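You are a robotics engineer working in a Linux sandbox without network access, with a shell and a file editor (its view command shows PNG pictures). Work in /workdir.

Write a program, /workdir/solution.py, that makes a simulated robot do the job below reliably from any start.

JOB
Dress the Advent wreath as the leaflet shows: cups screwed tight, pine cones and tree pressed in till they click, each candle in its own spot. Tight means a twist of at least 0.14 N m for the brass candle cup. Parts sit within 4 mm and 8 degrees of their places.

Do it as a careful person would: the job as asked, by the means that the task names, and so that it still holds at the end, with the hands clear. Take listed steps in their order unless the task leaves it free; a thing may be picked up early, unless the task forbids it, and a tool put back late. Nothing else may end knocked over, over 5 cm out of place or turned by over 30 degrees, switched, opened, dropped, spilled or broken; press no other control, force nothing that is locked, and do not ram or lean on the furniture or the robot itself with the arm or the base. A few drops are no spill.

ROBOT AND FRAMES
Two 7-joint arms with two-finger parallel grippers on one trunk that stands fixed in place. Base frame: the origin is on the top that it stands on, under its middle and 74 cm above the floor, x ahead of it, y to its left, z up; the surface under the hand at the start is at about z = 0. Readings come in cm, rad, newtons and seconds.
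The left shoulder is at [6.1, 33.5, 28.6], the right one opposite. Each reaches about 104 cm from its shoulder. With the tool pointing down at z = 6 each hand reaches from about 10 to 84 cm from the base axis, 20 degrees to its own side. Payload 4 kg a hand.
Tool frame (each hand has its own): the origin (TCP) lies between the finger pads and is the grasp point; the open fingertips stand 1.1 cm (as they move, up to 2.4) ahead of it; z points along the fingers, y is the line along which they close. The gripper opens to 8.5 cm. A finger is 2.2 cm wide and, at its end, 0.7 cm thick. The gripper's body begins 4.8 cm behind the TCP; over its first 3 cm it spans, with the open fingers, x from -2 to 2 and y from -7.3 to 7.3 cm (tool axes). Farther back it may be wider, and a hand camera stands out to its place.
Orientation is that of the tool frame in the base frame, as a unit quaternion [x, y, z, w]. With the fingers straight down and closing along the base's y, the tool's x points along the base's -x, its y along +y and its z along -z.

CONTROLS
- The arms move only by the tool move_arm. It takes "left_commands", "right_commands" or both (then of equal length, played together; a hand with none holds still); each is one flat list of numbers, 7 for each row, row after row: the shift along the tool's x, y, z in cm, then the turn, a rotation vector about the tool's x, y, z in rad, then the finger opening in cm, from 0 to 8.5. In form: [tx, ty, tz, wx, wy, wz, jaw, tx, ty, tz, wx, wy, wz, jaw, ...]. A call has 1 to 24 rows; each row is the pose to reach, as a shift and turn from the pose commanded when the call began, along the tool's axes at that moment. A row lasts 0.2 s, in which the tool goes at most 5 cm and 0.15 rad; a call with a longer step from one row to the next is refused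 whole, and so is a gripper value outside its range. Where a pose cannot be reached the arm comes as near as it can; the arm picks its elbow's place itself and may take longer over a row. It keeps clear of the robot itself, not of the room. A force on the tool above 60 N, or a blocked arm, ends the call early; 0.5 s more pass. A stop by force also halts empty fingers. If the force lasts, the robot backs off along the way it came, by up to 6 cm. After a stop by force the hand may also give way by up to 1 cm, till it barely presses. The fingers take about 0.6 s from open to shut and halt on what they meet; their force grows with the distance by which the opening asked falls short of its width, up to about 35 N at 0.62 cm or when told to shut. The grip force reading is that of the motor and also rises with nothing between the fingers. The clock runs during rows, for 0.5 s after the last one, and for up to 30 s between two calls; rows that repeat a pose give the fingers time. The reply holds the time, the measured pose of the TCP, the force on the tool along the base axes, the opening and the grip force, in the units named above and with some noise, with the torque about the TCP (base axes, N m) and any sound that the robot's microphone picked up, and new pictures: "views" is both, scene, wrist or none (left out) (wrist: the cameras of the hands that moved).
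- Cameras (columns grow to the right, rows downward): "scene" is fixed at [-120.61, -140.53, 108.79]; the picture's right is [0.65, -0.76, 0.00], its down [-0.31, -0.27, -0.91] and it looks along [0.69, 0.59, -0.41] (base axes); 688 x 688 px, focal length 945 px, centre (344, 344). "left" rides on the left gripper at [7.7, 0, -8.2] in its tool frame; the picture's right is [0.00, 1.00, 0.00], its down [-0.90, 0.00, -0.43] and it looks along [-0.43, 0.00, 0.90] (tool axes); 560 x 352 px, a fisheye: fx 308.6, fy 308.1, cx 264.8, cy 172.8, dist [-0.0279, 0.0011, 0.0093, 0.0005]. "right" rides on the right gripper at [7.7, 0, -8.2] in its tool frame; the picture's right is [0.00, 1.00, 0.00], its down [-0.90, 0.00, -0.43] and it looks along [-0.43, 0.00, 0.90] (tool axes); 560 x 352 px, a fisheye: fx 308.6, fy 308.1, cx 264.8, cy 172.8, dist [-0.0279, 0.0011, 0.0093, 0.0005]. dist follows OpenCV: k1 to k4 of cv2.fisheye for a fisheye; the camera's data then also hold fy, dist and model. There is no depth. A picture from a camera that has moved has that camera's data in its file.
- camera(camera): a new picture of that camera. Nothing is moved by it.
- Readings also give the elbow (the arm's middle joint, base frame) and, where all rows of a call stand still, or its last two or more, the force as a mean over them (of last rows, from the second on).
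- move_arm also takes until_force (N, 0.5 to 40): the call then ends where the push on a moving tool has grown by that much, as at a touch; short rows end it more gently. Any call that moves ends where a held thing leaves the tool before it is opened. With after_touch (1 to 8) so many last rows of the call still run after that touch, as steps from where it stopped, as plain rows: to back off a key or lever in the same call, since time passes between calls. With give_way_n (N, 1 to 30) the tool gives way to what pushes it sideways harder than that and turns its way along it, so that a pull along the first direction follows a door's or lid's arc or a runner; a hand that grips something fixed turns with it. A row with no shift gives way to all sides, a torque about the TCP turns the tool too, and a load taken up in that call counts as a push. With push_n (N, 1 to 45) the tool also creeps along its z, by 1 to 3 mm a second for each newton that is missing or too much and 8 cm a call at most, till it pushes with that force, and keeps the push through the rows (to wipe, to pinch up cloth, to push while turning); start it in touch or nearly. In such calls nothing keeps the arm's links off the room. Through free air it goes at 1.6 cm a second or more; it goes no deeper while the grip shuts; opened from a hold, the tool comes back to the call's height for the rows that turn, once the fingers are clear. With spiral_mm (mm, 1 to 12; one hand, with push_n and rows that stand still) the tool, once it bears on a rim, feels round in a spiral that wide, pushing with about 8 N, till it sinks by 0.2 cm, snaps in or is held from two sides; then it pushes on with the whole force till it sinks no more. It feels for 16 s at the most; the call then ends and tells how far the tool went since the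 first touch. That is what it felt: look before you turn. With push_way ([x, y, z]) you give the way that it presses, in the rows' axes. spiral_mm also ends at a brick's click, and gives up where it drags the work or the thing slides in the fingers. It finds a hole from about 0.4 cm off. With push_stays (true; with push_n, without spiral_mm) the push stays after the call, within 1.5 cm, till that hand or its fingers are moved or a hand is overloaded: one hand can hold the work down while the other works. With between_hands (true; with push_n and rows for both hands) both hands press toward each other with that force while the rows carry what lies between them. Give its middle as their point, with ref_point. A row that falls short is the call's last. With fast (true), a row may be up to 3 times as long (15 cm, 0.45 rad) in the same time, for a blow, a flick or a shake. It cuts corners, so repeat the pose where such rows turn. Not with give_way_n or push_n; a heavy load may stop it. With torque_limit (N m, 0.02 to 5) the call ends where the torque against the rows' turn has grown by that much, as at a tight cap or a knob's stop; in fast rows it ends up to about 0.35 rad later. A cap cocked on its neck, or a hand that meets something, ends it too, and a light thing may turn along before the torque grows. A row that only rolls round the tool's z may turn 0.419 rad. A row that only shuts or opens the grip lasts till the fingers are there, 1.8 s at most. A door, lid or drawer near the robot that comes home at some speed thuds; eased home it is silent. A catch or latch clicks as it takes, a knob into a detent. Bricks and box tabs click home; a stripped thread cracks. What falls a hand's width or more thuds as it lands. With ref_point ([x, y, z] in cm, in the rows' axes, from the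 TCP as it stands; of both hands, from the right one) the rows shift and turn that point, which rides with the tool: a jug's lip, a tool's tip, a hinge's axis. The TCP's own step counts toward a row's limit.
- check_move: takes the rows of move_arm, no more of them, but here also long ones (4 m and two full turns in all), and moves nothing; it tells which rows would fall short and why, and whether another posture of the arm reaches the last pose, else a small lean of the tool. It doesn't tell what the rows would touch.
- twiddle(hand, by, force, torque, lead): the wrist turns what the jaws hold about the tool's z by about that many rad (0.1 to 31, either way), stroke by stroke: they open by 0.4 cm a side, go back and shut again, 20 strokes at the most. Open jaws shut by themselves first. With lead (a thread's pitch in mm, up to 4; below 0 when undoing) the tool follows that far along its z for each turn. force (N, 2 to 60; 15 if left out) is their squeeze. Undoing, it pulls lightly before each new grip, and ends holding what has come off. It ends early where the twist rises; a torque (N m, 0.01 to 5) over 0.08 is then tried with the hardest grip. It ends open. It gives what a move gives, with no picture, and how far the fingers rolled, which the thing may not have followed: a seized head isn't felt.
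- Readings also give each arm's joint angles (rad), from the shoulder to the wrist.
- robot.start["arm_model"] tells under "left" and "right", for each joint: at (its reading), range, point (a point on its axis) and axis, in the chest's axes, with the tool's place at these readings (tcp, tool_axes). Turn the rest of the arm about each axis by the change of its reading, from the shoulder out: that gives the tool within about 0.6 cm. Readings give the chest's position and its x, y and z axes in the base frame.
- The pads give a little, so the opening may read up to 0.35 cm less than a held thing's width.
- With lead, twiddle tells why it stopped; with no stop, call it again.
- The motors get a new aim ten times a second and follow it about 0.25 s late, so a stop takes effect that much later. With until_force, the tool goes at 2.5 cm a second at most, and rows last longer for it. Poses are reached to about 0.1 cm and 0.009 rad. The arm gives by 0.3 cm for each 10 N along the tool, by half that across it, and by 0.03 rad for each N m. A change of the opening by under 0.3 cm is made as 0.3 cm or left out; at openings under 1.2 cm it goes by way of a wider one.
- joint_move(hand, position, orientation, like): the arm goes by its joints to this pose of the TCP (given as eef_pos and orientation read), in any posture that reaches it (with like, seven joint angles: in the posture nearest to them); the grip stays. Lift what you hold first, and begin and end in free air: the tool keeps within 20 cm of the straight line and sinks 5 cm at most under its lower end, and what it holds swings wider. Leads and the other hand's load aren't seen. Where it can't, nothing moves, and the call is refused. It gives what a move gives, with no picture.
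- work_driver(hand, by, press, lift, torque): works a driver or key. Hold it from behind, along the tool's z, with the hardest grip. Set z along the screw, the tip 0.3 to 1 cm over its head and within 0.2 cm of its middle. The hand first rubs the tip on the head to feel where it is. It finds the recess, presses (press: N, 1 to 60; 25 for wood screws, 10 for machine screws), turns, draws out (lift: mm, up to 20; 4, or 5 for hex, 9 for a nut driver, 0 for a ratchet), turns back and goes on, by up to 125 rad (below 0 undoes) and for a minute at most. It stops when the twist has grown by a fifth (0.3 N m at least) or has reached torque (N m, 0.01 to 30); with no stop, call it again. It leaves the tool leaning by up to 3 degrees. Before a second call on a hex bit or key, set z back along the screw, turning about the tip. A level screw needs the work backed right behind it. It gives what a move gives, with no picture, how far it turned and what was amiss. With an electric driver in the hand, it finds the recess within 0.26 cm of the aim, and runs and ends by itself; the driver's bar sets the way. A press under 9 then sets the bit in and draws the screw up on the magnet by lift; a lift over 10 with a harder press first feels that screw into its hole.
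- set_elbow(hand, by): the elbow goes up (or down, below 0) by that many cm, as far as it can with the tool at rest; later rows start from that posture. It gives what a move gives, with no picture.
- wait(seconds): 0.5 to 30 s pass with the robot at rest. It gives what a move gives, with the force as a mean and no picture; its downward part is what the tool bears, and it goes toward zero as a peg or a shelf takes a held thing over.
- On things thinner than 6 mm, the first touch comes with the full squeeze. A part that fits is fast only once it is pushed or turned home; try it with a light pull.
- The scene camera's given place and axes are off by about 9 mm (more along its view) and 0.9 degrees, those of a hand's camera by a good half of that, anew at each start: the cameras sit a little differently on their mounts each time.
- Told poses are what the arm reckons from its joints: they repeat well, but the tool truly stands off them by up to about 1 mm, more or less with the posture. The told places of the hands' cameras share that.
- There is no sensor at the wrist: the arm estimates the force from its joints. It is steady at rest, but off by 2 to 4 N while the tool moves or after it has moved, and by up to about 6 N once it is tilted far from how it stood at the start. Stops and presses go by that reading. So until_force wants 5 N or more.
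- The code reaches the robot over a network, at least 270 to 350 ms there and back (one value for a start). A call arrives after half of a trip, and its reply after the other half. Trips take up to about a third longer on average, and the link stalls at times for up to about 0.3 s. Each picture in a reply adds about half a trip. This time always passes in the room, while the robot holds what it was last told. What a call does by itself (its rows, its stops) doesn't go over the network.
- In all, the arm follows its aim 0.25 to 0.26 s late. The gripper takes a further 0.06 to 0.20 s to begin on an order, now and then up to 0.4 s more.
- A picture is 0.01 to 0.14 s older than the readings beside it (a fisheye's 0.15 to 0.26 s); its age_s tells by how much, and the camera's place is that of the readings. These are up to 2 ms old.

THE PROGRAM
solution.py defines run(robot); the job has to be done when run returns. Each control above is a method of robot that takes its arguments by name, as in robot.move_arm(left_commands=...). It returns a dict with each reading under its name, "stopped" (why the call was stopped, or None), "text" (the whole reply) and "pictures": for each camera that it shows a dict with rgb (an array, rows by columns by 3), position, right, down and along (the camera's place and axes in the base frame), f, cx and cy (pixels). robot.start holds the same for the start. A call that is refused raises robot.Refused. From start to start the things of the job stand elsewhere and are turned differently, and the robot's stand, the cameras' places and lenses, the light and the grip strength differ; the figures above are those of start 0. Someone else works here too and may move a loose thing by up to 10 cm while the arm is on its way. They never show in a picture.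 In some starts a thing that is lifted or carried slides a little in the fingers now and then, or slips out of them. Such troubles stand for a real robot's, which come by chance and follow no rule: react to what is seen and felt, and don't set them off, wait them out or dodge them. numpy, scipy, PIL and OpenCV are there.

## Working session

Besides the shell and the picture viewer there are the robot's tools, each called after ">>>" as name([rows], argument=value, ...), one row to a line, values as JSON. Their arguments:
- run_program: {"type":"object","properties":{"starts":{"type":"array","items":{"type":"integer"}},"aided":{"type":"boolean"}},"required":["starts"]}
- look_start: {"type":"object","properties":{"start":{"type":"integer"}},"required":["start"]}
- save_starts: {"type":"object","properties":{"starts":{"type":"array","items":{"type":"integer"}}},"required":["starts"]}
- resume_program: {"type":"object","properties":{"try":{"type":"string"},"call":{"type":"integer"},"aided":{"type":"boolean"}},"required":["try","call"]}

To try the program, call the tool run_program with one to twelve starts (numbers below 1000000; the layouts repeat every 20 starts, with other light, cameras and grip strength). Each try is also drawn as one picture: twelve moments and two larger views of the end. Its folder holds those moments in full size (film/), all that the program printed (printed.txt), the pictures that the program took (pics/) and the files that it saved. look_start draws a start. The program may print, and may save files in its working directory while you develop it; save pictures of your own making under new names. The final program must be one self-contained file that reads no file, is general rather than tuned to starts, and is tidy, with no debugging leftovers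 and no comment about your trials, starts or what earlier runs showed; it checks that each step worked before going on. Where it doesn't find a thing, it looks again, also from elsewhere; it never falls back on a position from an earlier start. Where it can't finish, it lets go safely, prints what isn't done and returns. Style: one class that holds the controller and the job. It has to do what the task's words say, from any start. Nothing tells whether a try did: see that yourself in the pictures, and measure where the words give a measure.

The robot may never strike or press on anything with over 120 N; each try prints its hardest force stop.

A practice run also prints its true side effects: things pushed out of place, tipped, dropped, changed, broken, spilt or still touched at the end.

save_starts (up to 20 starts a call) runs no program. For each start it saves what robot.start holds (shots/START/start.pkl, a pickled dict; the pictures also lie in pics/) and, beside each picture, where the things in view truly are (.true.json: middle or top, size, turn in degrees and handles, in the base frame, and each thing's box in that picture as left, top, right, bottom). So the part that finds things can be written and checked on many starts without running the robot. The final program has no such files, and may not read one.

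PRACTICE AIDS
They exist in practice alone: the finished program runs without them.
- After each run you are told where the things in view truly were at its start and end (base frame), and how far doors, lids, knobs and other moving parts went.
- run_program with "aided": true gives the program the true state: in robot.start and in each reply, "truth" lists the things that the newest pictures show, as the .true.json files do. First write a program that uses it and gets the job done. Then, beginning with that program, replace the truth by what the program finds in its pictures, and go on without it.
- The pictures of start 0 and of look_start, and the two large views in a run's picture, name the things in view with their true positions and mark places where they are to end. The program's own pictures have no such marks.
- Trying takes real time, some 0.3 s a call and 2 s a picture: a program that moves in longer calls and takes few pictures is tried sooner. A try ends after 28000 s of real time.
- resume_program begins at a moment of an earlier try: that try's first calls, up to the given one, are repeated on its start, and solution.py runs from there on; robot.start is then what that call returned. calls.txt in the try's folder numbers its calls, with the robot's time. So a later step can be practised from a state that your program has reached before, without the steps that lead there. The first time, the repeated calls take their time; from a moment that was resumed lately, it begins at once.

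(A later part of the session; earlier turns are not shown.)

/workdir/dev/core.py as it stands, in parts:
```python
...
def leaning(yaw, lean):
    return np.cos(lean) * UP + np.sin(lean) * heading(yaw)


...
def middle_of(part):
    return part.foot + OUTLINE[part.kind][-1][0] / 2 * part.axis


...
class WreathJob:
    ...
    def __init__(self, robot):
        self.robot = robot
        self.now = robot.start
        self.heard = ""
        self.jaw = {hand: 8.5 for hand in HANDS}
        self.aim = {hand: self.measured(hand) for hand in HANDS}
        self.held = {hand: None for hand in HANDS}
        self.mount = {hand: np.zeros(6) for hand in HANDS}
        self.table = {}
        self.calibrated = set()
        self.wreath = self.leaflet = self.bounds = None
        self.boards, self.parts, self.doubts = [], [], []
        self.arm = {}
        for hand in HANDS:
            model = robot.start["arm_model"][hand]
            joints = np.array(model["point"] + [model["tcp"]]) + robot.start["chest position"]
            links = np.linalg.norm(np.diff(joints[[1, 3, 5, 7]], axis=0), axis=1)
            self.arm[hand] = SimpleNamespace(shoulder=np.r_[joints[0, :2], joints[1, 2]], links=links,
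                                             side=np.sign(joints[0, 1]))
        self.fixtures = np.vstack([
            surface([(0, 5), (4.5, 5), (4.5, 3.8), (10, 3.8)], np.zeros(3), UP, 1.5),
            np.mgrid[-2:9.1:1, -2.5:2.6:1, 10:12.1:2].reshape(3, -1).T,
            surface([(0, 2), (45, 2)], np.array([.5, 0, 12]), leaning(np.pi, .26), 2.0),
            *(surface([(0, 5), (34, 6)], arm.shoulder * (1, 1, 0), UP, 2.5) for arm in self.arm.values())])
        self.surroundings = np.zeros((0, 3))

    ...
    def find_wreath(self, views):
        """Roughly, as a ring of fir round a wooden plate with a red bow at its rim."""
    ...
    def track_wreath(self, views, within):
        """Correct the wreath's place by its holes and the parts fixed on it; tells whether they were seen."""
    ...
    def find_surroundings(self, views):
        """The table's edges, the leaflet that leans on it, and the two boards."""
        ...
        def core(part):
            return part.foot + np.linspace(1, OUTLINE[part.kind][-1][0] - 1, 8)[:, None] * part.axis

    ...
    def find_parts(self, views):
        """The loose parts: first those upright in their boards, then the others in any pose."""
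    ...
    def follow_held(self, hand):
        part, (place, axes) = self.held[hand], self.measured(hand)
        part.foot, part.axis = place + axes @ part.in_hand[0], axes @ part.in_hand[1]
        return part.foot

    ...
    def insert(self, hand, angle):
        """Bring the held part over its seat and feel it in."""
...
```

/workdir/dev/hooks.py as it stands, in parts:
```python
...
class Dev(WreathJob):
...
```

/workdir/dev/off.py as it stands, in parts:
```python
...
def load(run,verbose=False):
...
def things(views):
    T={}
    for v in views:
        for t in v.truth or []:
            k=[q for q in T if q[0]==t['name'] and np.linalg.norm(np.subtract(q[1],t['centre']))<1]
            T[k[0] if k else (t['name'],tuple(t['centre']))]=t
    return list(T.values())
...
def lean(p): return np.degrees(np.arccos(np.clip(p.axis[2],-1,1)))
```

```bash
cd /workdir && sed -n 680,1100p dev/core.py
```

```text
            self.travel(hand, np.r_[middle - heading(yaw) + height * UP, yaw, 0])
            views.append(self.look(hand))
        matches = self.hole_matches(views, 2.5)
        if len(matches) < 10:
            raise RuntimeError("the wreath's holes are not to be seen")

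        def misses(x):
            self.mount[hand] = x[:6]
            return np.r_[self.hole_misses(matches, x[6:]), x[:3] / 2, x[3:6] / .04]

        fit = least_squares(misses, np.r_[self.mount[hand], self.wreath], loss="soft_l1", f_scale=.5, x_scale="jac")
        self.log("calibrate", hand, len(matches), fit.x, "rms", np.std(fit.fun))
        if np.median(np.abs(fit.fun)) > .8:
            self.mount[hand] = np.zeros(6)
            raise RuntimeError("the views of the wreath's holes do not agree")
        self.mount[hand], self.wreath = fit.x[:6], fit.x[6:]
        self.calibrated.add(hand)

    def track_wreath(self, views, within):
        """Correct the wreath's place by its holes and the parts fixed on it; tells whether they were seen."""
        fixed = [part for part in self.parts if part.step and part.kind not in CANDLES]
        freedom = TWISTS[[0, 1, 5]] * np.c_[[within, within, within / 10]]
        score, twist = self.fit(fixed, views, freedom, self.spot(None, 0), within)
        self.set_wreath(self.wreath + twist[[0, 1, 5]] * (score > .3))
        matches, before = self.hole_matches(views, .5 + within), self.wreath
        stiffness = np.array([1, 1, 8]) * (8 if score > .3 else .3)
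        fit = least_squares(lambda x: np.r_[self.hole_misses(matches, x), (x - before) * stiffness], before, loss="soft_l1")
        self.set_wreath(fit.x)
        self.log("wreath", len(matches), "score", score, "twist", twist[[0, 1, 5]], "holes", fit.x - before, self.wreath)
        return score > .3 or len(matches) >= 2

    # ---------------------------------------------------------------- finding the rest

    def find_surroundings(self, views):
        """The table's edges, the leaflet that leans on it, and the two boards."""
        def leaflet(ahead, aside):
            wide, end = np.abs(aside) < 20.5, np.abs(np.abs(aside) - 23) < 1.6
            return wide & (np.abs(ahead - 1.5) < 1.5), wide & (np.abs(ahead + 1.5) < 1.5), end & (np.abs(ahead - 1) < 2)

        def board(ahead, aside):
            out = np.maximum(np.abs(ahead), np.abs(aside))
            return np.abs(out - 12) < 1.5, np.abs(out - 15.5) < 1.5, out < 13

        votes = self.votes(views, GRID)
        table, paper = votes["table"], votes["tree"] + votes["cream"]
        xs, ys = GRID[(table > .5).sum(axis=1) > 12, 0, 0], GRID[0, (table > .5).sum(axis=0) > 12, 1]
        self.bounds = far, right, left = xs.max() + 2, ys.min() - 2, ys.max() + 2
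        self.leaflet, score = best_match((paper, 1 - paper, table), leaflet, range(-40, 41, 2))
        x, y, yaw = self.leaflet
        sheet = [(x, y, 0) + aside * heading(yaw + np.pi / 2) + up * leaning(yaw, .5)
                 for aside in np.arange(-21, 21.1, 1.5) for up in np.arange(0, 30.1, 1.5)]
        walls = [np.mgrid[far:far + 1, right:left:2.5, 2:45:2.5], np.mgrid[0:far:2.5, left:left + 1, 2:45:2.5],
                 np.mgrid[0:far:2.5, right:right + 1, 2:20:2.5]]
        self.surroundings = np.vstack([sheet, *(wall.reshape(3, -1).T for wall in walls)])
        self.log("leaflet", self.leaflet, score, "bounds", self.bounds)
        votes = self.votes(views, GRID + BOARD_TOP * UP)
        wood, allowed = votes["board"] + .5 * votes["plate"], np.abs(GRID[..., 1] - (left + right) / 2) < (left - right) / 2
        self.boards = []
        for _ in range(2):
            for other in (self.wreath, *self.boards):
                allowed &= np.hypot(*seen_from(other, GRID)) > 22
            place, score = best_match((wood, 1 - wood, wood), board, range(-45, 46, 3), allowed)
            self.log("board", place, score)
            if score > .5:
                self.boards.append(place)

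    def in_the_open(self, points):
        """Which points lie over the table, and not behind the leaflet or the arms' posts."""
        (far, right, left), (x, y, z) = self.bounds, np.moveaxis(points, -1, 0)
        ahead, aside = seen_from(self.leaflet, points)
        behind = (ahead > .55 * z) & (np.abs(aside) < 22 + .5 * np.maximum(ahead, 0))
        for arm in self.arm.values():
            behind |= np.hypot(np.maximum(x - arm.shoulder[0], 0), y - arm.shoulder[1]) < 6.5
        return (x > 2) & (x < far - 2) & (y > right + 2) & (y < left - 2) & ~behind

    def standing(self, kind, point, views, within):
        """The best fit of a part that stands upright near a point, on what is under it or in a hole."""
        floor, fits = self.floor(point[None])[0], []
        for sunk in {SOCKET[kind] if floor else 0, 0 if 0 in RESTS[kind] else SOCKET[kind]}:
            part = new_part(kind, np.r_[point[:2], floor - sunk], UP, sunk)
            part.score = self.fit([part], views, TWISTS[:2], part.foot, within)[0]
            fits.append(part)
        return max(fits, key=lambda part: part.score)

    def fit_freely(self, part, views, within):
        freedom = np.vstack([TWISTS[:3], np.c_[np.zeros((2, 3)), .4 * across(part.axis)]])
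        part.score = self.fit([part], views, freedom, middle_of(part), within)[0]
        return part

    def any_way_up(self, kind, point, views):
        """The best fit of a part with its middle near a point."""
        half = OUTLINE[kind][-1][0] / 2
        axes = [UP, -UP] + [leaning(yaw, lean) for yaw in np.radians(range(0, 360, 45)) for lean in (.8, 1.7)]
        axes = [axis for axis in axes if kind == "cup" or axis[2] > -.8]
        fits = sorted((self.fit_freely(new_part(kind, point - half * axis, axis), views, 1.2) for axis in axes),
                      key=lambda part: -part.score)[:2]
        fits += [new_part(kind, part.foot + 2 * half * part.axis, -part.axis) for part in fits if part.axis[2] < .8]
        return max((self.fit_freely(part, views, .5) for part in fits), key=lambda part: part.score)

    def best_views(self, views, point, count):
        clear = [view for view in views if not sample(self.hidden(view), self.project(view, point + 1.5 * circle(UP, 4)), 1).any()]
        return sorted(clear, key=lambda view: np.linalg.norm(view.place - point))[:count]

    def seeds(self, volume, points, count):
        """The middles of the strongest blobs of votes."""
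        volume, seeds = ndimage.gaussian_filter(volume, .6), []
        while len(seeds) < count and volume.max() > .3:
            peak = np.unravel_index(volume.argmax(), volume.shape)
            distance = np.linalg.norm(points[..., :2] - points[peak][:2], axis=-1)
            labels = ndimage.label((volume > .75 * volume[peak]) & (distance < 8), np.ones((3, 3, 3)))[0]
            blob = labels == labels[peak]
            seeds.append(np.average(points[blob], axis=0, weights=volume[blob] ** 4))
            volume[:, ndimage.binary_dilation(blob.any(axis=0), iterations=2)] = 0
        return seeds

    def missing(self, kind):
        return sum(step[0] == kind for step in STEPS) - sum(part.kind == kind for part in self.parts)

    def admit(self, candidates, least):
        """Take on the best candidates that are still wanted and overlap no other part."""
        def core(part):
            return part.foot + np.linspace(1, OUTLINE[part.kind][-1][0] - 1, 8)[:, None] * part.axis

        for part in sorted(candidates, key=lambda part: -part.score):
            apart = all(cKDTree(core(other)).query(core(part))[0].min() > 1.4 for other in self.parts)
            if part.score > least and self.missing(part.kind) and apart and self.in_the_open(middle_of(part)):
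                self.parts.append(part)

    def find_parts(self, views):
        """The loose parts: first those upright in their boards, then the others in any pose."""
        self.parts = [part for part in self.parts if part.step]
        points = GRID + np.arange(1, 9, 1.3)[:, None, None, None] * UP
        votes = self.votes(views, points, against_table=True)

        def away_from(things, distance):
            return cKDTree(np.vstack(things)).query(points, distance_upper_bound=distance)[0] > distance

        def seeds(kind, spare):
            known = [surface(OUTLINE[part.kind], part.foot, part.axis) for part in self.parts]
            volume = votes[kind] * free * away_from([self.fixtures, *known], 1.6)
            if kind in ("red", "pink", "cup"):
                volume *= away_from([self.posts() if kind == "cup" else self.bow()], 1.2)
            return [(seed, self.best_views(views, seed, 5)) for seed in self.seeds(volume, points, self.missing(kind) + spare)]

        free = self.in_the_open(points) & (points[..., 2] > self.floor(points) + .3)
        self.admit([self.standing(kind, seed, near, 1.0) for kind in OUTLINE if self.missing(kind)
                    for seed, near in seeds(kind, 2) if self.floor(seed[None])[0] == BOARD_TOP], .45)
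        for part in self.parts:
            part.examined = True
        self.admit([self.any_way_up(kind, seed, near) for kind in OUTLINE if self.missing(kind)
                    for seed, near in seeds(kind, 2)], .25)
        self.log("parts", *(f"\n      {p.kind} {p.foot} {p.axis} {p.score:.2f} {p.examined}" for p in self.parts if not p.step))

    def survey(self, count):
        """Look the table over with both hands, each time from somewhat different places."""
        views, vary = [], (0, 1, -1)[count % 3]
        for hand in HANDS:
            self.use(hand)
            self.rise_to(hand, 30)
            self.jaw[hand], side = 8.5, self.arm[hand].side
            for pose in SURVEY:
                if self.move(hand, np.add(pose, (vary, -2 * abs(vary), 0, .35 * vary, 0)) * (1, side, 1, side, 1)):
                    raise RuntimeError(f"the {hand} hand met something while it looked round")
                views.append(self.look(hand))
            self.table[hand] = table_tint(views[-len(SURVEY):])
        self.find_wreath(views)
        for hand in reversed(HANDS):
            if hand not in self.calibrated:
                self.calibrate(hand)
        self.track_wreath(views, .8)
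        self.find_surroundings(views)
        self.find_parts(views)

    def examine(self, part):
        """Look at a part closely from three sides, and put its pose right."""
        middle, obstacles = middle_of(part), self.obstacles()
        for hand, distance in product(sorted(HANDS, key=lambda hand: -self.arm[hand].side * (middle[1] - 5)), (25, 31, 37)):
            poses = [self.looking_at(middle, self.bearing(hand, middle) + turn, distance, .35) for turn in np.arange(-2, 2.1, .25)]
            poses = [pose for pose in poses if (self.ease(hand, pose, 7, obstacles, 3) or 0) > .9]
            if len(poses) > 1 and poses[-1][3] - poses[0][3] > 1.4:
                break
        else:
            raise RuntimeError(f"the {part.kind} lies where it cannot be seen closely")
        self.use(hand)
        self.jaw[hand], views = 7.0, []
        for pose in (poses[0], poses[len(poses) // 2], poses[-1]):
            self.travel(hand, pose)
            views.append(self.look(hand))
        self.parts = [other for other in self.parts if other is not part]
        best = max(self.fit_freely(part, views, .7), self.any_way_up(part.kind, middle, views), key=lambda fit: fit.score)
        upright = self.standing(part.kind, middle_of(best), views, .7)
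        if best.axis[2] > .9 and upright.score > best.score - .06:
            best = upright
        self.log("examined", part.kind, best.foot, best.axis, best.score, "upright", upright.score)
        if best.score < .3:
            raise RuntimeError(f"the {part.kind} is not where it seemed to be")
        best.examined = True
        self.parts.append(best)

    def locate(self, hand, part, within):
        """Check that a part is still in its place, and correct that place."""
        score, twist = self.fit([part], [self.look(hand)], TWISTS[:2], part.foot, within)
        self.log("locate", part.kind, score, twist[:2])
        return score > .24 and np.linalg.norm(twist) < 2.5 * within

    # ---------------------------------------------------------------- planning a grasp

    def reach_past(self, kind, grip, skew):
        """How far the fingertips can pass a grip at this skew to the part and touch it nowhere else."""
        height, most, width = grip
        points = surface(OUTLINE[kind], -height * UP, UP, .35) @ tool_axes(0, skew)
        for past in np.arange(most, .25, -.15):
            if box_distance(points + (fingertip(width) - past) * UP, hand_boxes(width)) > -.15:
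                return past
        return 0

    def grasp_pose(self, part, grasp):
        """None where the floor leaves the fingers too little hold."""
        height, _, width = grasp.grip
        point, axes = part.foot + height * part.axis, tool_axes(grasp.yaw, grasp.tilt)
        floor = self.floor(point + np.outer((-1, 0, 1), (width / 2 + 1.6) * axes[:, 1])).max()
        past = min(grasp.past, (point[2] - floor - .2 - 1.1 * abs(np.sin(grasp.tilt))) / np.cos(grasp.tilt))
        return np.r_[point - (fingertip(width) - past) * axes[:, 2], grasp.yaw, grasp.tilt] if past > .25 else None

    def holding_pose(self, in_hand, foot, yaw, lean=0.0):
        """The pose in which a held part has its foot at a place and leans toward yaw by so much."""
        own_foot, axis = in_hand
        tilt = wrap(lean - np.arctan2(axis[0], -axis[2]))
        return np.r_[foot - tool_axes(yaw, tilt) @ own_foot, yaw, tilt]

    def best_seating(self, hand, in_hand, gap, goals, obstacles):
        """Of goals, each a foot, a yaw and a lean, the one that suits the hand best: its ease and the goal."""
        poses = [(self.holding_pose(in_hand, *goal), goal) for goal in goals]
        rated = [(self.ease(hand, pose, gap + .6, obstacles, 5), goal) for pose, goal in poses if abs(pose[4]) < 1.25]
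        return max((pair for pair in rated if pair[0] is not None), key=lambda pair: pair[0], default=None)

    def upright_at(self, foot):
        return [(foot, yaw, 0) for yaw in np.radians(range(0, 360, 15))]

    def plan_grasp(self, part, goals, hands=HANDS):
        """The best grasp with which a part can be taken up and brought to one of the goals, or None."""
        obstacles, best = self.obstacles(but=part), None
        toward = np.arctan2(part.axis[1], part.axis[0])
        yaws = np.radians(range(0, 360, 15)) if abs(part.axis[2]) > .99 else (toward, toward + np.pi)
        options = [(2.5 * abs(skew) + .4 * (skew != 0) + 1.5 * rank
                    + max(0, np.linalg.norm((part.foot - self.arm[hand].shoulder)[:2]) - 48) / 8, hand, grip, skew)
                   for hand in hands for rank, grip in enumerate(GRIPS[part.kind])
                   for skew in np.radians(np.arange(-172.5, 181, 7.5))]
        for cost, hand, grip, skew in sorted(options):
            if best and 3.2 - cost < best.merit:
                break
            past, rated = self.reach_past(part.kind, grip, skew), []
            for yaw in yaws if past else ():
                tilt = wrap(skew + np.arctan2(part.axis @ heading(yaw), part.axis[2]))
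                grasp = SimpleNamespace(hand=hand, grip=grip, past=past, yaw=yaw, tilt=tilt)
                pose = self.grasp_pose(part, grasp) if abs(tilt) < 1.2 else None
                ease = None if pose is None else self.ease(hand, pose, grip[2] + 1.8, obstacles, 6)
                if ease is not None:
                    rated.append((ease, pose, grasp))
            if rated:
                ease, pose, grasp = max(rated, key=lambda entry: entry[0])
                axes = tool_axes(*pose[3:])
                seating = self.best_seating(hand, ((part.foot - pose[:3]) @ axes, part.axis @ axes), grip[2], goals, obstacles)
                if seating and (not best or ease + seating[0] - cost > best.merit):
                    best, grasp.merit, grasp.goal = grasp, ease + seating[0] - cost, seating[1]
        self.log("plan", part.kind, part.foot, part.axis, best and {k: np.round(v, 2).tolist() if k not in ("hand", "goal") else v for k, v in vars(best).items()})
        return best

    def free_spot(self, hand, part):
        """A flat place with room all round it, at a handy distance from the shoulder."""
        points = GRID[self.in_the_open(GRID)]
        points[:, 2] = self.floor(points)
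        around = self.floor(points[:, None] + 7.5 * circle(UP, 12))
        points = points[(around == points[:, 2:]).all(axis=1) & (points[:, 2] < PLATE_TOP)]
        room = cKDTree(self.obstacles(but=part)[:, :2]).query(points[:, :2])[0]
        reach = np.linalg.norm((points - self.arm[hand].shoulder)[:, :2], axis=1)
        merit = np.minimum(room, 12) - np.abs(reach - 44) / 4 + np.minimum(self.arm[hand].side * points[:, 1] + 10, 0)
        return points[merit.argmax()]

    # ---------------------------------------------------------------- handling

    def follow_held(self, hand):
        part, (place, axes) = self.held[hand], self.measured(hand)
        part.foot, part.axis = place + axes @ part.in_hand[0], axes @ part.in_hand[1]
        return part.foot

    def forget(self, hand):
        self.parts = [part for part in self.parts if part is not self.held[hand]]
        self.held[hand] = None

    def check_grip(self, hand):
        if self.held[hand] and self.gap(hand) < .5 or "left the tool" in (self.now["stopped"] or ""):
            self.log("LOST", self.held[hand] and self.held[hand].kind)
            self.forget(hand)
            raise RuntimeError(f"a part slipped out of the {hand} hand")

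    def check_held(self, view):
        """See whether the held part has slid or turned in the fingers."""
        part, (place, axes) = self.held[view.hand], view.tool
        freedom = [np.r_[.4 * UP, 0, 0, 0], np.r_[.1 * np.cross(axes[:, 1], UP), 0, 0, 0], np.r_[.04 * axes[:, 1], 0, 0, 0],
                   np.r_[0, 0, 0, .05 * axes[:, 1]], np.r_[0, 0, 0, .03 * np.cross(axes[:, 1], UP)]]
        before = part.foot
        score = self.fit([part], [view], freedom, part.foot + part.grasp.grip[0] * part.axis, .35)[0]
        self.log("held", part.kind, score, (part.foot - before) @ axes, part.axis @ axes)
        if score > .25 and np.linalg.norm(part.foot - before) > .22:
            part.in_hand = (part.foot - place) @ axes, part.axis @ axes
        self.follow_held(view.hand)

    def close_on(self, part, grasp):
        """Go down round a part, looking on the way, and shut the fingers on it."""
        hand, width = grasp.hand, grasp.grip[2]
        pose = self.grasp_pose(part, grasp)
        self.jaw[hand] = width + 1.8
        self.travel(hand, above(pose, 6))
        for within in (.5, .25):
            pose = self.grasp_pose(part, grasp) if self.locate(hand, part, within) else None
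            if pose is None:
                raise RuntimeError(f"the {part.kind} is no longer in its place")
            if self.move(hand, np.r_[pose[:2], self.pose(hand)[2], pose[3:]], pose, step=.5, until_force=10):
                raise RuntimeError(f"the hand met something on its way to the {part.kind}")
        self.settle(hand, pose)
        self.stay(hand, jaw=0)
        self.log("gripped", self.gap(hand), "at", pose)
        if not width - .7 < self.gap(hand) < width + .6:
            self.stay(hand, jaw=max(width, self.gap(hand)) + 1.5)
            raise RuntimeError(f"the fingers did not close on the {part.kind} as they should")
        place, axes = self.measured(hand)
        part.grasp, part.origin = grasp, self.pose(hand)
        part.in_hand = (part.foot - place) @ axes * (1, 0, 1), part.axis @ axes * (1, 0, 1)
        self.held[hand] = part

    def pick(self, part, grasp):
        self.use(grasp.hand)
        self.close_on(part, grasp)
        part.sunk = 0
        self.shift(grasp.hand, 2.5 * UP, step=1.0)
        self.check_grip(grasp.hand)

    def release(self, hand):
        self.follow_held(hand)
        self.held[hand] = None
        self.stay(hand, jaw=self.gap(hand) + .7)
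        self.shift(hand, 6 * UP, step=2.0)

    def set_down(self, hand, pose):
        """Lower the held part to a pose till it bears, and let it go."""
        part = self.held[hand]
        self.travel(hand, above(pose, 4))
        self.move(hand, above(pose, -.8), step=.3, until_force=6)
        self.check_grip(hand)
        if self.pose(hand)[2] > pose[2] + 1.0 and abs(pose[4]) < .3:
            self.press(hand, 10, 2, spiral_mm=4)
        self.release(hand)
        part.examined = False

    def rearrange(self, part):
        """Put a part that cannot go straight to its seat on a free spot, as near to upright as can be."""
        spots = {hand: self.free_spot(hand, part) for hand in HANDS}
        for lean, hand in product(RESTS[part.kind], sorted(HANDS, key=lambda hand: np.linalg.norm(spots[hand] - part.foot))):
            spot, goals = spots[hand], []
            lowest = rings(new_part(part.kind, np.zeros(3), leaning(0, lean)))[..., 2].min()
            for turn in (-2.0, -1.6, -1.2, 1.2, 1.6, 2.0) if lean else np.arange(-2.4, 2.5, .3):
                yaw = self.bearing(hand, spot) + turn
                foot = spot - lowest * UP - OUTLINE[part.kind][-1][0] / 2 * np.sin(lean) * heading(yaw)
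                goals += [(foot, yaw, lean), (foot, yaw + np.pi, -lean)]
            grasp = self.plan_grasp(part, goals, [hand])
            if grasp:
                self.pick(part, grasp)
                self.set_down(hand, self.holding_pose(part.in_hand, *grasp.goal))
                return
        raise RuntimeError(f"the {part.kind} cannot be grasped where it is")

    def fetch(self, kind, angle):
        """Take up a part of this kind so that it can go into its seat; gives the hand."""
        for _ in range(10):
            loose = [part for part in self.parts if part.kind == kind and not part.step]
            if not loose:
                raise RuntimeError(f"no loose {kind} is to be seen")
            part = min(loose, key=lambda part: (part.axis[2] > .99, np.linalg.norm(part.foot[:2] - self.wreath[:2])))
            if not part.examined:
                self.examine(part)
                continue
            grasp = self.plan_grasp(part, self.upright_at(self.spot(angle, SEAT[kind][1])))
            if grasp:
                self.pick(part, grasp)
                return grasp.hand
            self.rearrange(part)
        raise RuntimeError(f"the {kind} could not be brought into a pose to work from")

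    def insert(self, hand, angle):
        """Bring the held part over its seat and feel it in."""
        part = self.held[hand]
        mouth, home = SEAT[part.kind]
        for spiral in (4, 6, 8):
            goals = self.upright_at(self.spot(angle, home))
            seating = self.best_seating(hand, part.in_hand, self.gap(hand), goals, self.obstacles())
            yaw = (seating[1] if seating else part.grasp.goal)[1]

            def over(height):
                return self.holding_pose(part.in_hand, self.spot(angle, mouth + height), yaw)

            for height in (6, 12):
                self.travel(hand, over(height))
                view = self.look(hand)
                self.check_held(view)
                if self.track_wreath([view], .5):
                    break
            else:
                raise RuntimeError("the wreath is no longer in its place")
            self.move(hand, over(1.3), step=1.5)
            self.check_grip(hand)
            self.check_held(self.look(hand))
            self.move(hand, over(.6))
            self.settle(hand, over(.6))
            self.heard = ""
            self.move(hand, above(self.pose(hand), home - mouth - 1.1), step=.15, until_force=6)
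            self.check_grip(hand)
            self.log("touch", self.follow_held(hand), self.spot(angle, mouth), self.now[hand + "_wrist_force"], self.heard)
            if self.follow_held(hand)[2] > mouth - .35:
                self.press(hand, 10, 2, spiral_mm=spiral)
                self.check_grip(hand)
```

```bash
cd /workdir && cat dev/hooks.py && cat mk && cat dev/off.py && cat /tmp/s5.py
```

```text
# ======================= development only =======================
import pickle, traceback, time
np.set_printoptions(precision=2, suppress=True, linewidth=200)
KIND = {'brass candle cup': 'cup', 'pine cone': 'cone', 'white wooden tree': 'tree', **{c + ' advent candle': c for c in CANDLES}}


LOG = open('log.txt', 'w', buffering=1)
def note(*w):
    line = ' '.join(str(x) for x in w); LOG.write(line + '\n')
    if any(k in line for k in ('LOST', 'MOVED', 'Traceback', 'WRONG')): print(line[:1500] if 'Traceback' in line else line[:150])


class Spy:
    def __init__(s, robot):
        s.r = robot; s.start = robot.start; s.Refused = robot.Refused; s.truth = robot.start.get('truth'); s.n = 0
    def __getattr__(s, name):
        f = getattr(s.r, name)
        def g(**k):
            r = f(**k); s.n += 1
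            if r.get('truth') and name == 'camera': s.truth = r['truth']
            if r.get('stopped') and 'as much as was asked' not in r['stopped']: note('   STOP', s.n, name, r['stopped'])
            if r.get('heard'): note('   HEARD', s.n, r['heard'])
            return r
        return g


class Dev(WreathJob):
    def __init__(self, robot):
        self.views = []
        super().__init__(Spy(robot))
    def log(self, *w):
        note(f"[{self.robot.n} {self.now['clock']:.0f}]", *[(round(x, 2) if isinstance(x, float) else x) for x in w])
    def look(self, hand):
        import sys, copy
        v = super().look(hand)
        f = sys._getframe(1)
        d = dict(v.__dict__); d['rgb'] = cv2.imencode('.png', v.rgb)[1]
        d.update(truth=self.robot.truth, tag=f'{f.f_code.co_name}:{f.f_lineno}', call=self.robot.n, mount=self.mount[hand].copy(),
                 wreath=copy.copy(self.wreath), held={h: p and (p.kind, p.in_hand) for h, p in self.held.items()},
                 parts=copy.deepcopy([p.__dict__ for p in self.parts]))
        v.index = len(self.views); self.views.append(d)
        p = self.held[hand]
        if p is not None and self.robot.truth:
            place, axes = self.measured(hand); mid = place + axes @ (p.in_hand[0] + p.in_hand[1] * OUTLINE[p.kind][-1][0] / 2)
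            T = [t for t in self.robot.truth if KIND.get(t['name']) == p.kind]
            if T:
                t = min(T, key=lambda t: np.linalg.norm(np.array(t['centre']) - mid)); e = axes.T @ (np.array(t['centre']) - mid)
                self.log('   view', v.index, d['tag'], 'true-in-hand err', e, 'tilt', t['tilt'], 'vs', round(np.degrees(np.arccos(np.clip((axes @ p.in_hand[1])[2], -1, 1)))), 'gap', v.gap, 'BIG' if np.linalg.norm(e) > .25 else '')
        return v
    def run(self):
        try:
            super().run()
        except Exception:
            note(traceback.format_exc())
        finally:
            pickle.dump(dict(views=self.views, mount=self.mount), open('log.pkl', 'wb'))
            print('END', self.robot.n)
#!/bin/bash
cd /workdir; cat dev/core.py > solution.py
for f in "$@"; do cat dev/$f.py >> solution.py; done
python3 -m py_compile solution.py
import sys,pickle,types,importlib,glob,time
sys.path.insert(0,'/workdir/dev')
import numpy as np,cv2
import core as S
from core import *
from types import SimpleNamespace as NS
np.set_printoptions(precision=2,suppress=True,linewidth=200)
KIND = {'brass candle cup': 'cup', 'pine cone': 'cone', 'white wooden tree': 'tree', **{c + ' advent candle': c for c in S.CANDLES}}
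def load(run,verbose=False):
    run=glob.glob(f'/workdir/runs/{run}*')[0] if not run.startswith('/') else run
    L=pickle.load(open(run+'/log.pkl','rb'))
    st=int(run.split('start')[-1].split('_')[0])
    J=S.WreathJob(NS(start=pickle.load(open(f'/workdir/shots/{st%20}/start.pkl','rb')),Refused=Exception))
    if verbose: J.log=lambda *w: print('   ',*[(round(x,2) if isinstance(x,float) else x) for x in w])
    J.mount=L['mount']; V=[]
    for i,d in enumerate(L['views']):
        v=NS(**d); v.rgb=cv2.imdecode(d['rgb'],1); v.index=i
        if 'shares' not in d: v.rgb=cv2.GaussianBlur(v.rgb,(0,0),.7)
        v.shares=None; V.append(v)
    J.table={h:table_tint([v for v in V[:16] if v.hand==h][:6 if V[1].hand=='left' else 2]) for h in HANDS}
    return J,V
def state(J,v):
    J.wreath=v.wreath; J.parts=[NS(**p) for p in v.parts]
def mont(ims,out='/workdir/pics/m.png',cols=3,f=1.0,flip=False,labels=None):
    ims=[cv2.resize(np.ascontiguousarray(i[::-1,::-1] if flip else i),None,fx=f,fy=f,interpolation=cv2.INTER_CUBIC if f>=1 else cv2.INTER_AREA) for i in ims]
    for i,l in zip(ims,labels or []): cv2.putText(i,str(l),(3,14),0,.45,(255,255,0),1)
    while len(ims)%cols: ims.append(ims[0]*0)
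    cv2.imwrite(out,np.vstack([np.hstack(ims[i:i+cols]) for i in range(0,len(ims),cols)])[...,::-1])
RUNS=sorted(glob.glob('/workdir/runs/008_*')+glob.glob('/workdir/runs/009_*')+glob.glob('/workdir/runs/010_*'))
G=sorted(glob.glob('/workdir/runs/011_*'))
def things(views):
    T={}
    for v in views:
        for t in v.truth or []:
            k=[q for q in T if q[0]==t['name'] and np.linalg.norm(np.subtract(q[1],t['centre']))<1]
            T[k[0] if k else (t['name'],tuple(t['centre']))]=t
    return list(T.values())
def true_wreath(v):
    t=[t for t in v.truth if t['name']=='fir wreath']
    if not t: return None
    t=t[0]; bow=np.radians(t['yaw']-90)
    return np.r_[np.array(t['centre'][:2])-.5*S.heading(bow)[:2],bow]
def crop(J,v,parts,size=280,zoom=2.6):
    im=cv2.resize(v.rgb,None,fx=4,fy=4,interpolation=cv2.INTER_CUBIC); px=np.vstack([J.contour(v,p)[0] for p in parts])
    for q in px: cv2.circle(im,tuple(np.round(4*q+1.5).astype(int)),2,(0,255,255),-1)
    c=np.clip((px.min(0)+px.max(0))/2,0,(559,351)); s=min(int(np.ptp(px,axis=0).max()*zoom),900)
    return cv2.resize(cv2.getRectSubPix(im,(2*s,2*s),tuple(4*c)),(size,size),interpolation=cv2.INTER_AREA)
def lean(p): return np.degrees(np.arccos(np.clip(p.axis[2],-1,1)))
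import sys; sys.path.insert(0,'/workdir/dev')
from off import *
from multiprocessing import Pool
import os
def job(r):
    J,V=load(r); H=[v for v in V if v.tag.startswith('high')][12:24]; f=f'/tmp/state{r[-3:]}.pkl'
    J.find_wreath(H); J.track_wreath(H,.8); J.find_surroundings(H)
    if os.path.exists(f): J.parts=pickle.load(open(f,'rb'))
    else: J.find_parts(H); pickle.dump(J.parts,open(f,'wb'))
    out=[]; I=[v for v in V if v.tag.startswith('go') and v.index>H[-1].index]
    for p in list(J.parts):
        if p.examined or (p.axis[2]>.98 and abs(p.foot[2]-(1.8-SOCKET[p.kind]))<.4): continue
        m=middle_of(p); vs=[v for v in I if np.linalg.norm(J.project(v,m)-v.centre)<25 and np.linalg.norm(m-v.place)<28]; s=''
        if len(vs)>=3:
            J.parts=[q for q in J.parts if q is not p]; p=max(J.fit_freely(p,vs,.7),J.any_way_up(p.kind,m,vs),key=lambda f:f.score); J.parts.append(p)
            t=min([t for t in vs[0].truth if KIND.get(t['name'])==p.kind],key=lambda t:np.linalg.norm(t['centre']-m)); s=f"exam err {middle_of(p)-t['centre']} {lean(p):.0f}/{t['tilt']} sc {p.score:.2f} upr {J.standing(p.kind,m,vs,.7).score:.2f}"
        if p.axis[2]>.98: p.axis=UP
        step=[st for st in STEPS if st[0]==p.kind][0]; t0=time.time()
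        g=J.plan_grasp(p,J.upright_at(J.spot(step[1],SEAT[p.kind][1])))
        d='direct'
        if not g:
            d='aside'; got=[]
            J.pick=lambda part,grasp:(got.append(grasp),1/0)
            try: J.rearrange(p)
            except ZeroDivisionError: g=got[0]
            except RuntimeError: d='NONE'
        out.append(f"{r[-3:]} {p.kind} {m} lean {lean(p):.0f} {s} | {d} "+(f"{g.hand} grip {g.grip[0]} past {g.past:.2f} tilt {np.degrees(g.tilt):.0f} merit {g.merit:.1f} goal {g.goal[0]} {g.goal[2]:.1f}" if g else '')+f" t={time.time()-t0:.0f}")
    return out
cv2.setNumThreads(1)
with Pool(2) as P:
    for o in P.map(job,G): print('\n'.join(o))
```

```bash
cd /workdir && sed -n 1100,1240p dev/core.py; ls runs; ls /tmp/state*
```

```text
                self.check_grip(hand)
            if "snap" in self.heard or home - .4 < self.follow_held(hand)[2] < mouth - .35:
                return
            self.shift(hand, 3 * UP, step=1.0)
        raise RuntimeError(f"the {part.kind} did not find its seat")

    # ---------------------------------------------------------------- the steps

    def screw_tight(self, hand):
        """Turn the cup down its thread till the twist tells that it is tight."""
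        part = self.held[hand]
        if abs(self.pose(hand)[4]) > .03 or part.grasp.grip != GRIPS["cup"][0]:
            self.release(hand)
            part.axis = UP
            grasp = self.plan_grasp(part, self.upright_at(part.foot), [hand])
            if not grasp or abs(grasp.tilt) > .03:
                raise RuntimeError("there is no room to turn the cup")
            self.close_on(part, grasp)
        self.held[hand] = None
        rolled, tight = 0, False
        for _ in range(4):
            stopped = self.call("twiddle", hand, hand=hand, by=25, lead=1.0, torque=TIGHT)
            rolled += self.now["fingers rolled"]
            tight = "rose to the torque" in (stopped or "")
            self.log("twiddle", rolled, stopped, self.measured(hand)[0], self.heard)
            if tight:
                break
        if tight and rolled < 12:
            tight = False
            self.call("twiddle", hand, hand=hand, by=-abs(rolled) - 3, lead=-1.0, torque=2 * TIGHT)
            self.stay(hand, jaw=self.gap(hand) + .7)
        self.jaw[hand] = self.gap(hand)
        self.shift(hand, 6 * UP, step=2.0)
        if not tight:
            raise RuntimeError("the cup did not run down its thread")

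    def click_in(self, hand):
        """Push the part home in the grip, and if it does not click, with shut fingers on its top."""
        part = self.held[hand]
        if "snap" not in self.heard:
            self.press(hand, 17, 6)
        self.release(hand)
        if "snap" in self.heard:
            return
        top = np.r_[part.foot[:2], SEAT[part.kind][1] + OUTLINE[part.kind][-1][0]]
        seating = self.best_seating(hand, (fingertip(0) * UP, -UP), 0, self.upright_at(top), self.obstacles(but=part))
        if seating:
            pose = self.holding_pose((fingertip(0) * UP, -UP), *seating[1])
            self.travel(hand, above(pose, 3))
            self.stay(hand, jaw=0)
            self.move(hand, above(pose, -.5), step=.2, until_force=6)
            for force in (20, 30, 44):
                if "snap" in self.heard or self.press(hand, force, 6):
                    break
            self.shift(hand, 4 * UP, step=2.0)
        if "snap" not in self.heard:
            raise RuntimeError(f"the {part.kind} did not click")

    def push_down(self, hand):
        """Push the candle to the bottom of its cup."""
        part = self.held[hand]
        for force in (8, 15):
            self.press(hand, force, 6)
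            if self.follow_held(hand)[2] < SEAT[part.kind][1] + .4:
                self.release(hand)
                return
        self.shift(hand, 3 * UP, step=1.0)
        raise RuntimeError(f"the {part.kind} candle did not go down in its cup")

    def install(self, kind, angle):
        hand = self.fetch(kind, angle)
        part = self.held[hand]
        self.insert(hand, angle)
        (self.screw_tight if kind == "cup" else self.push_down if kind in CANDLES else self.click_in)(hand)
        part.step, part.sunk = (kind, angle), SEAT[kind][0] - SEAT[kind][1]
        self.set_wreath(self.wreath)
        view = self.look(hand)
        self.track_wreath([view], .4)
        if kind in CANDLES and not self.stands_home(part, [view]):
            part.step = None
            raise RuntimeError(f"the {kind} candle is not to be seen in its cup")

    def stands_home(self, part, views):
        seen = new_part(part.kind, part.foot, UP, part.sunk)
        score, twist = self.fit([seen], views, TWISTS[:5] * np.c_[[.1, .1, .3, .05, .05]], part.foot, .4)
        self.log("home", part.kind, score, twist)
        return score > .2 and abs(twist[2]) < .7 and seen.axis[2] > .99

    def to_do(self):
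        return [step for step in STEPS if all(part.step != step for part in self.parts)]

    def let_go(self):
        """Put what a hand holds back where it was taken from, and lift the hands clear."""
        for hand in HANDS:
            if self.held[hand]:
                try:
                    self.set_down(hand, self.held[hand].origin)
                except (RuntimeError, self.robot.Refused):
                    if self.held[hand]:
                        self.move(hand, above(self.pose(hand), -self.pose(hand)[2]), step=.4, until_force=6)
                        self.release(hand)
            self.rise_to(hand, 22)

    def run(self):
        for hand in HANDS:
            self.rise_to(hand, 33)
            self.swing(hand, self.home(hand))
        for count in range(9):
            try:
                self.survey(count)
                for step in self.to_do():
                    self.log("STEP", step)
                    self.install(*step)
                break
            except (RuntimeError, self.robot.Refused) as trouble:
                print("Looking again:", trouble)
                self.log("TROUBLE", trouble)
                self.let_go()
        for hand in HANDS:
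            try:
                self.park(hand)
            except (RuntimeError, self.robot.Refused):
                self.rise_to(hand, 30)
        if self.to_do():
            print("Not done:", ", ".join(kind for kind, _ in self.to_do()))
        else:
            print("The wreath is dressed.")


def run(robot):
    WreathJob(robot).run()
002_start1
003_start0
004_start0
005_start0
006_start0
007_start0
008_start0
009_start11
009_start12
009_start18
009_start4
010_start1
010_start10
010_start13
010_start14
010_start16
010_start2
010_start3
010_start5
010_start6
010_start7
010_start8
010_start9
011_start100
011_start102
011_start104
011_start106
011_start108
011_start111
011_start112
011_start114
011_start115
011_start117
011_start118
011_start119
/tmp/state100.pkl
/tmp/state102.pkl
/tmp/state104.pkl
/tmp/state106.pkl
/tmp/state108.pkl
/tmp/state111.pkl
/tmp/state112.pkl
/tmp/state114.pkl
/tmp/state115.pkl
/tmp/state117.pkl
/tmp/state118.pkl
/tmp/state119.pkl
```

```bash
cd /workdir && python3 - <<'E'
import re
s=open('dev/core.py').read()
s=s.replace("np.linalg.norm(part.foot - before) > .22","np.linalg.norm(part.foot - before) > .28")
s=s.replace("home - .4 < self.follow_held(hand)[2] < mouth - .35:","home - .4 < self.follow_held(hand)[2] < mouth - .2:")
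s=s.replace("return score > .2 and abs(twist[2]) < .7","return score > .12 and abs(twist[2]) < .7")
s=s.replace("self.boards, self.parts, self.doubts = [], [], []","self.boards, self.parts = [], []")
open('dev/core.py','w').write(s)
E
cat >> dev/hooks.py <<'E'


def run(robot):
    Dev(robot).run()
E
./mk hooks; cat > /tmp/t1.py <<'E'
import sys; sys.path.insert(0,'/workdir/dev')
from off import *
import os
for r in ('011_start104','011_start117'):
    J,V=load(r); H=[v for v in V if v.tag.startswith('high')][:12]; f=f'/tmp/first{r[-3:]}.pkl'
    J.find_wreath(H); J.track_wreath(H,.8); J.find_surroundings(H)
    if os.path.exists(f): J.parts=pickle.load(open(f,'rb'))
    else: J.find_parts(H); pickle.dump(J.parts,open(f,'wb'))
    p=[p for p in J.parts if p.kind=='tree'][0]
    t=[t for t in things(H) if 'tree' in t['name'] or 'leaf' in t['name']]
    print(r,p.foot,p.axis,lean(p),middle_of(p),t,J.leaflet,J.wreath,J.boards)
    x,y,yaw=J.leaflet
    n=leaning(yaw,.5-np.pi/2)
    print('dist to sheet of axis pts',[(h,round(float((p.foot+h*p.axis-(x,y,0))@n),2)) for h in (0,3.1,5.8,8.5,11)])
E
python3 /tmp/t1.py
```

```text
011_start104 [46.26 42.76  0.05] [0.74 0.09 0.67] 48.285699320901685 [50.34 43.23  3.71] [{'name': 'white wooden tree', 'centre': [50.6, 43.2, 3.8], 'size': [4.8, 4.8, 11.0], 'yaw': -171.0, 'tilt': 50, 'foot_top_z': [-1.7, 9.2]}, {'name': 'wreath leaflet', 'centre': [61.1, 32.0, 13.3], 'size': [42.0, 19.3, 26.5], 'yaw': -89.0, 'tilt': 0, 'foot_top_z': [0.0, 26.5]}] [50.94 31.93  0.01] [35.23  7.52  3.13] [array([32.26, 39.78,  0.05]), array([ 31.61, -25.81,   0.23])]
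dist to sheet of axis pts [(0, 3.99), (3.1, 2.96), (5.8, 2.06), (8.5, 1.16), (11, 0.33)]
011_start117 [42.25 25.57  0.09] [ 0.72 -0.01  0.69] 46.01116886160088 [46.21 25.52  3.91] [{'name': 'white wooden tree', 'centre': [46.3, 25.5, 3.9], 'size': [4.8, 4.8, 11.0], 'yaw': 98.0, 'tilt': 47, 'foot_top_z': [-1.9, 9.8]}, {'name': 'wreath leaflet', 'centre': [56.5, 22.5, 13.3], 'size': [42.0, 19.3, 26.5], 'yaw': -90.0, 'tilt': 0, 'foot_top_z': [0.0, 26.5]}] [46.08 22.52  0.01] [30.58 -3.53  3.14] [array([ 29.15, -35.76,   0.14]), array([28.23, 27.61, -0.  ])]
dist to sheet of axis pts [(0, 3.38), (3.1, 2.46), (5.8, 1.65), (8.5, 0.85), (11, 0.1)]
```

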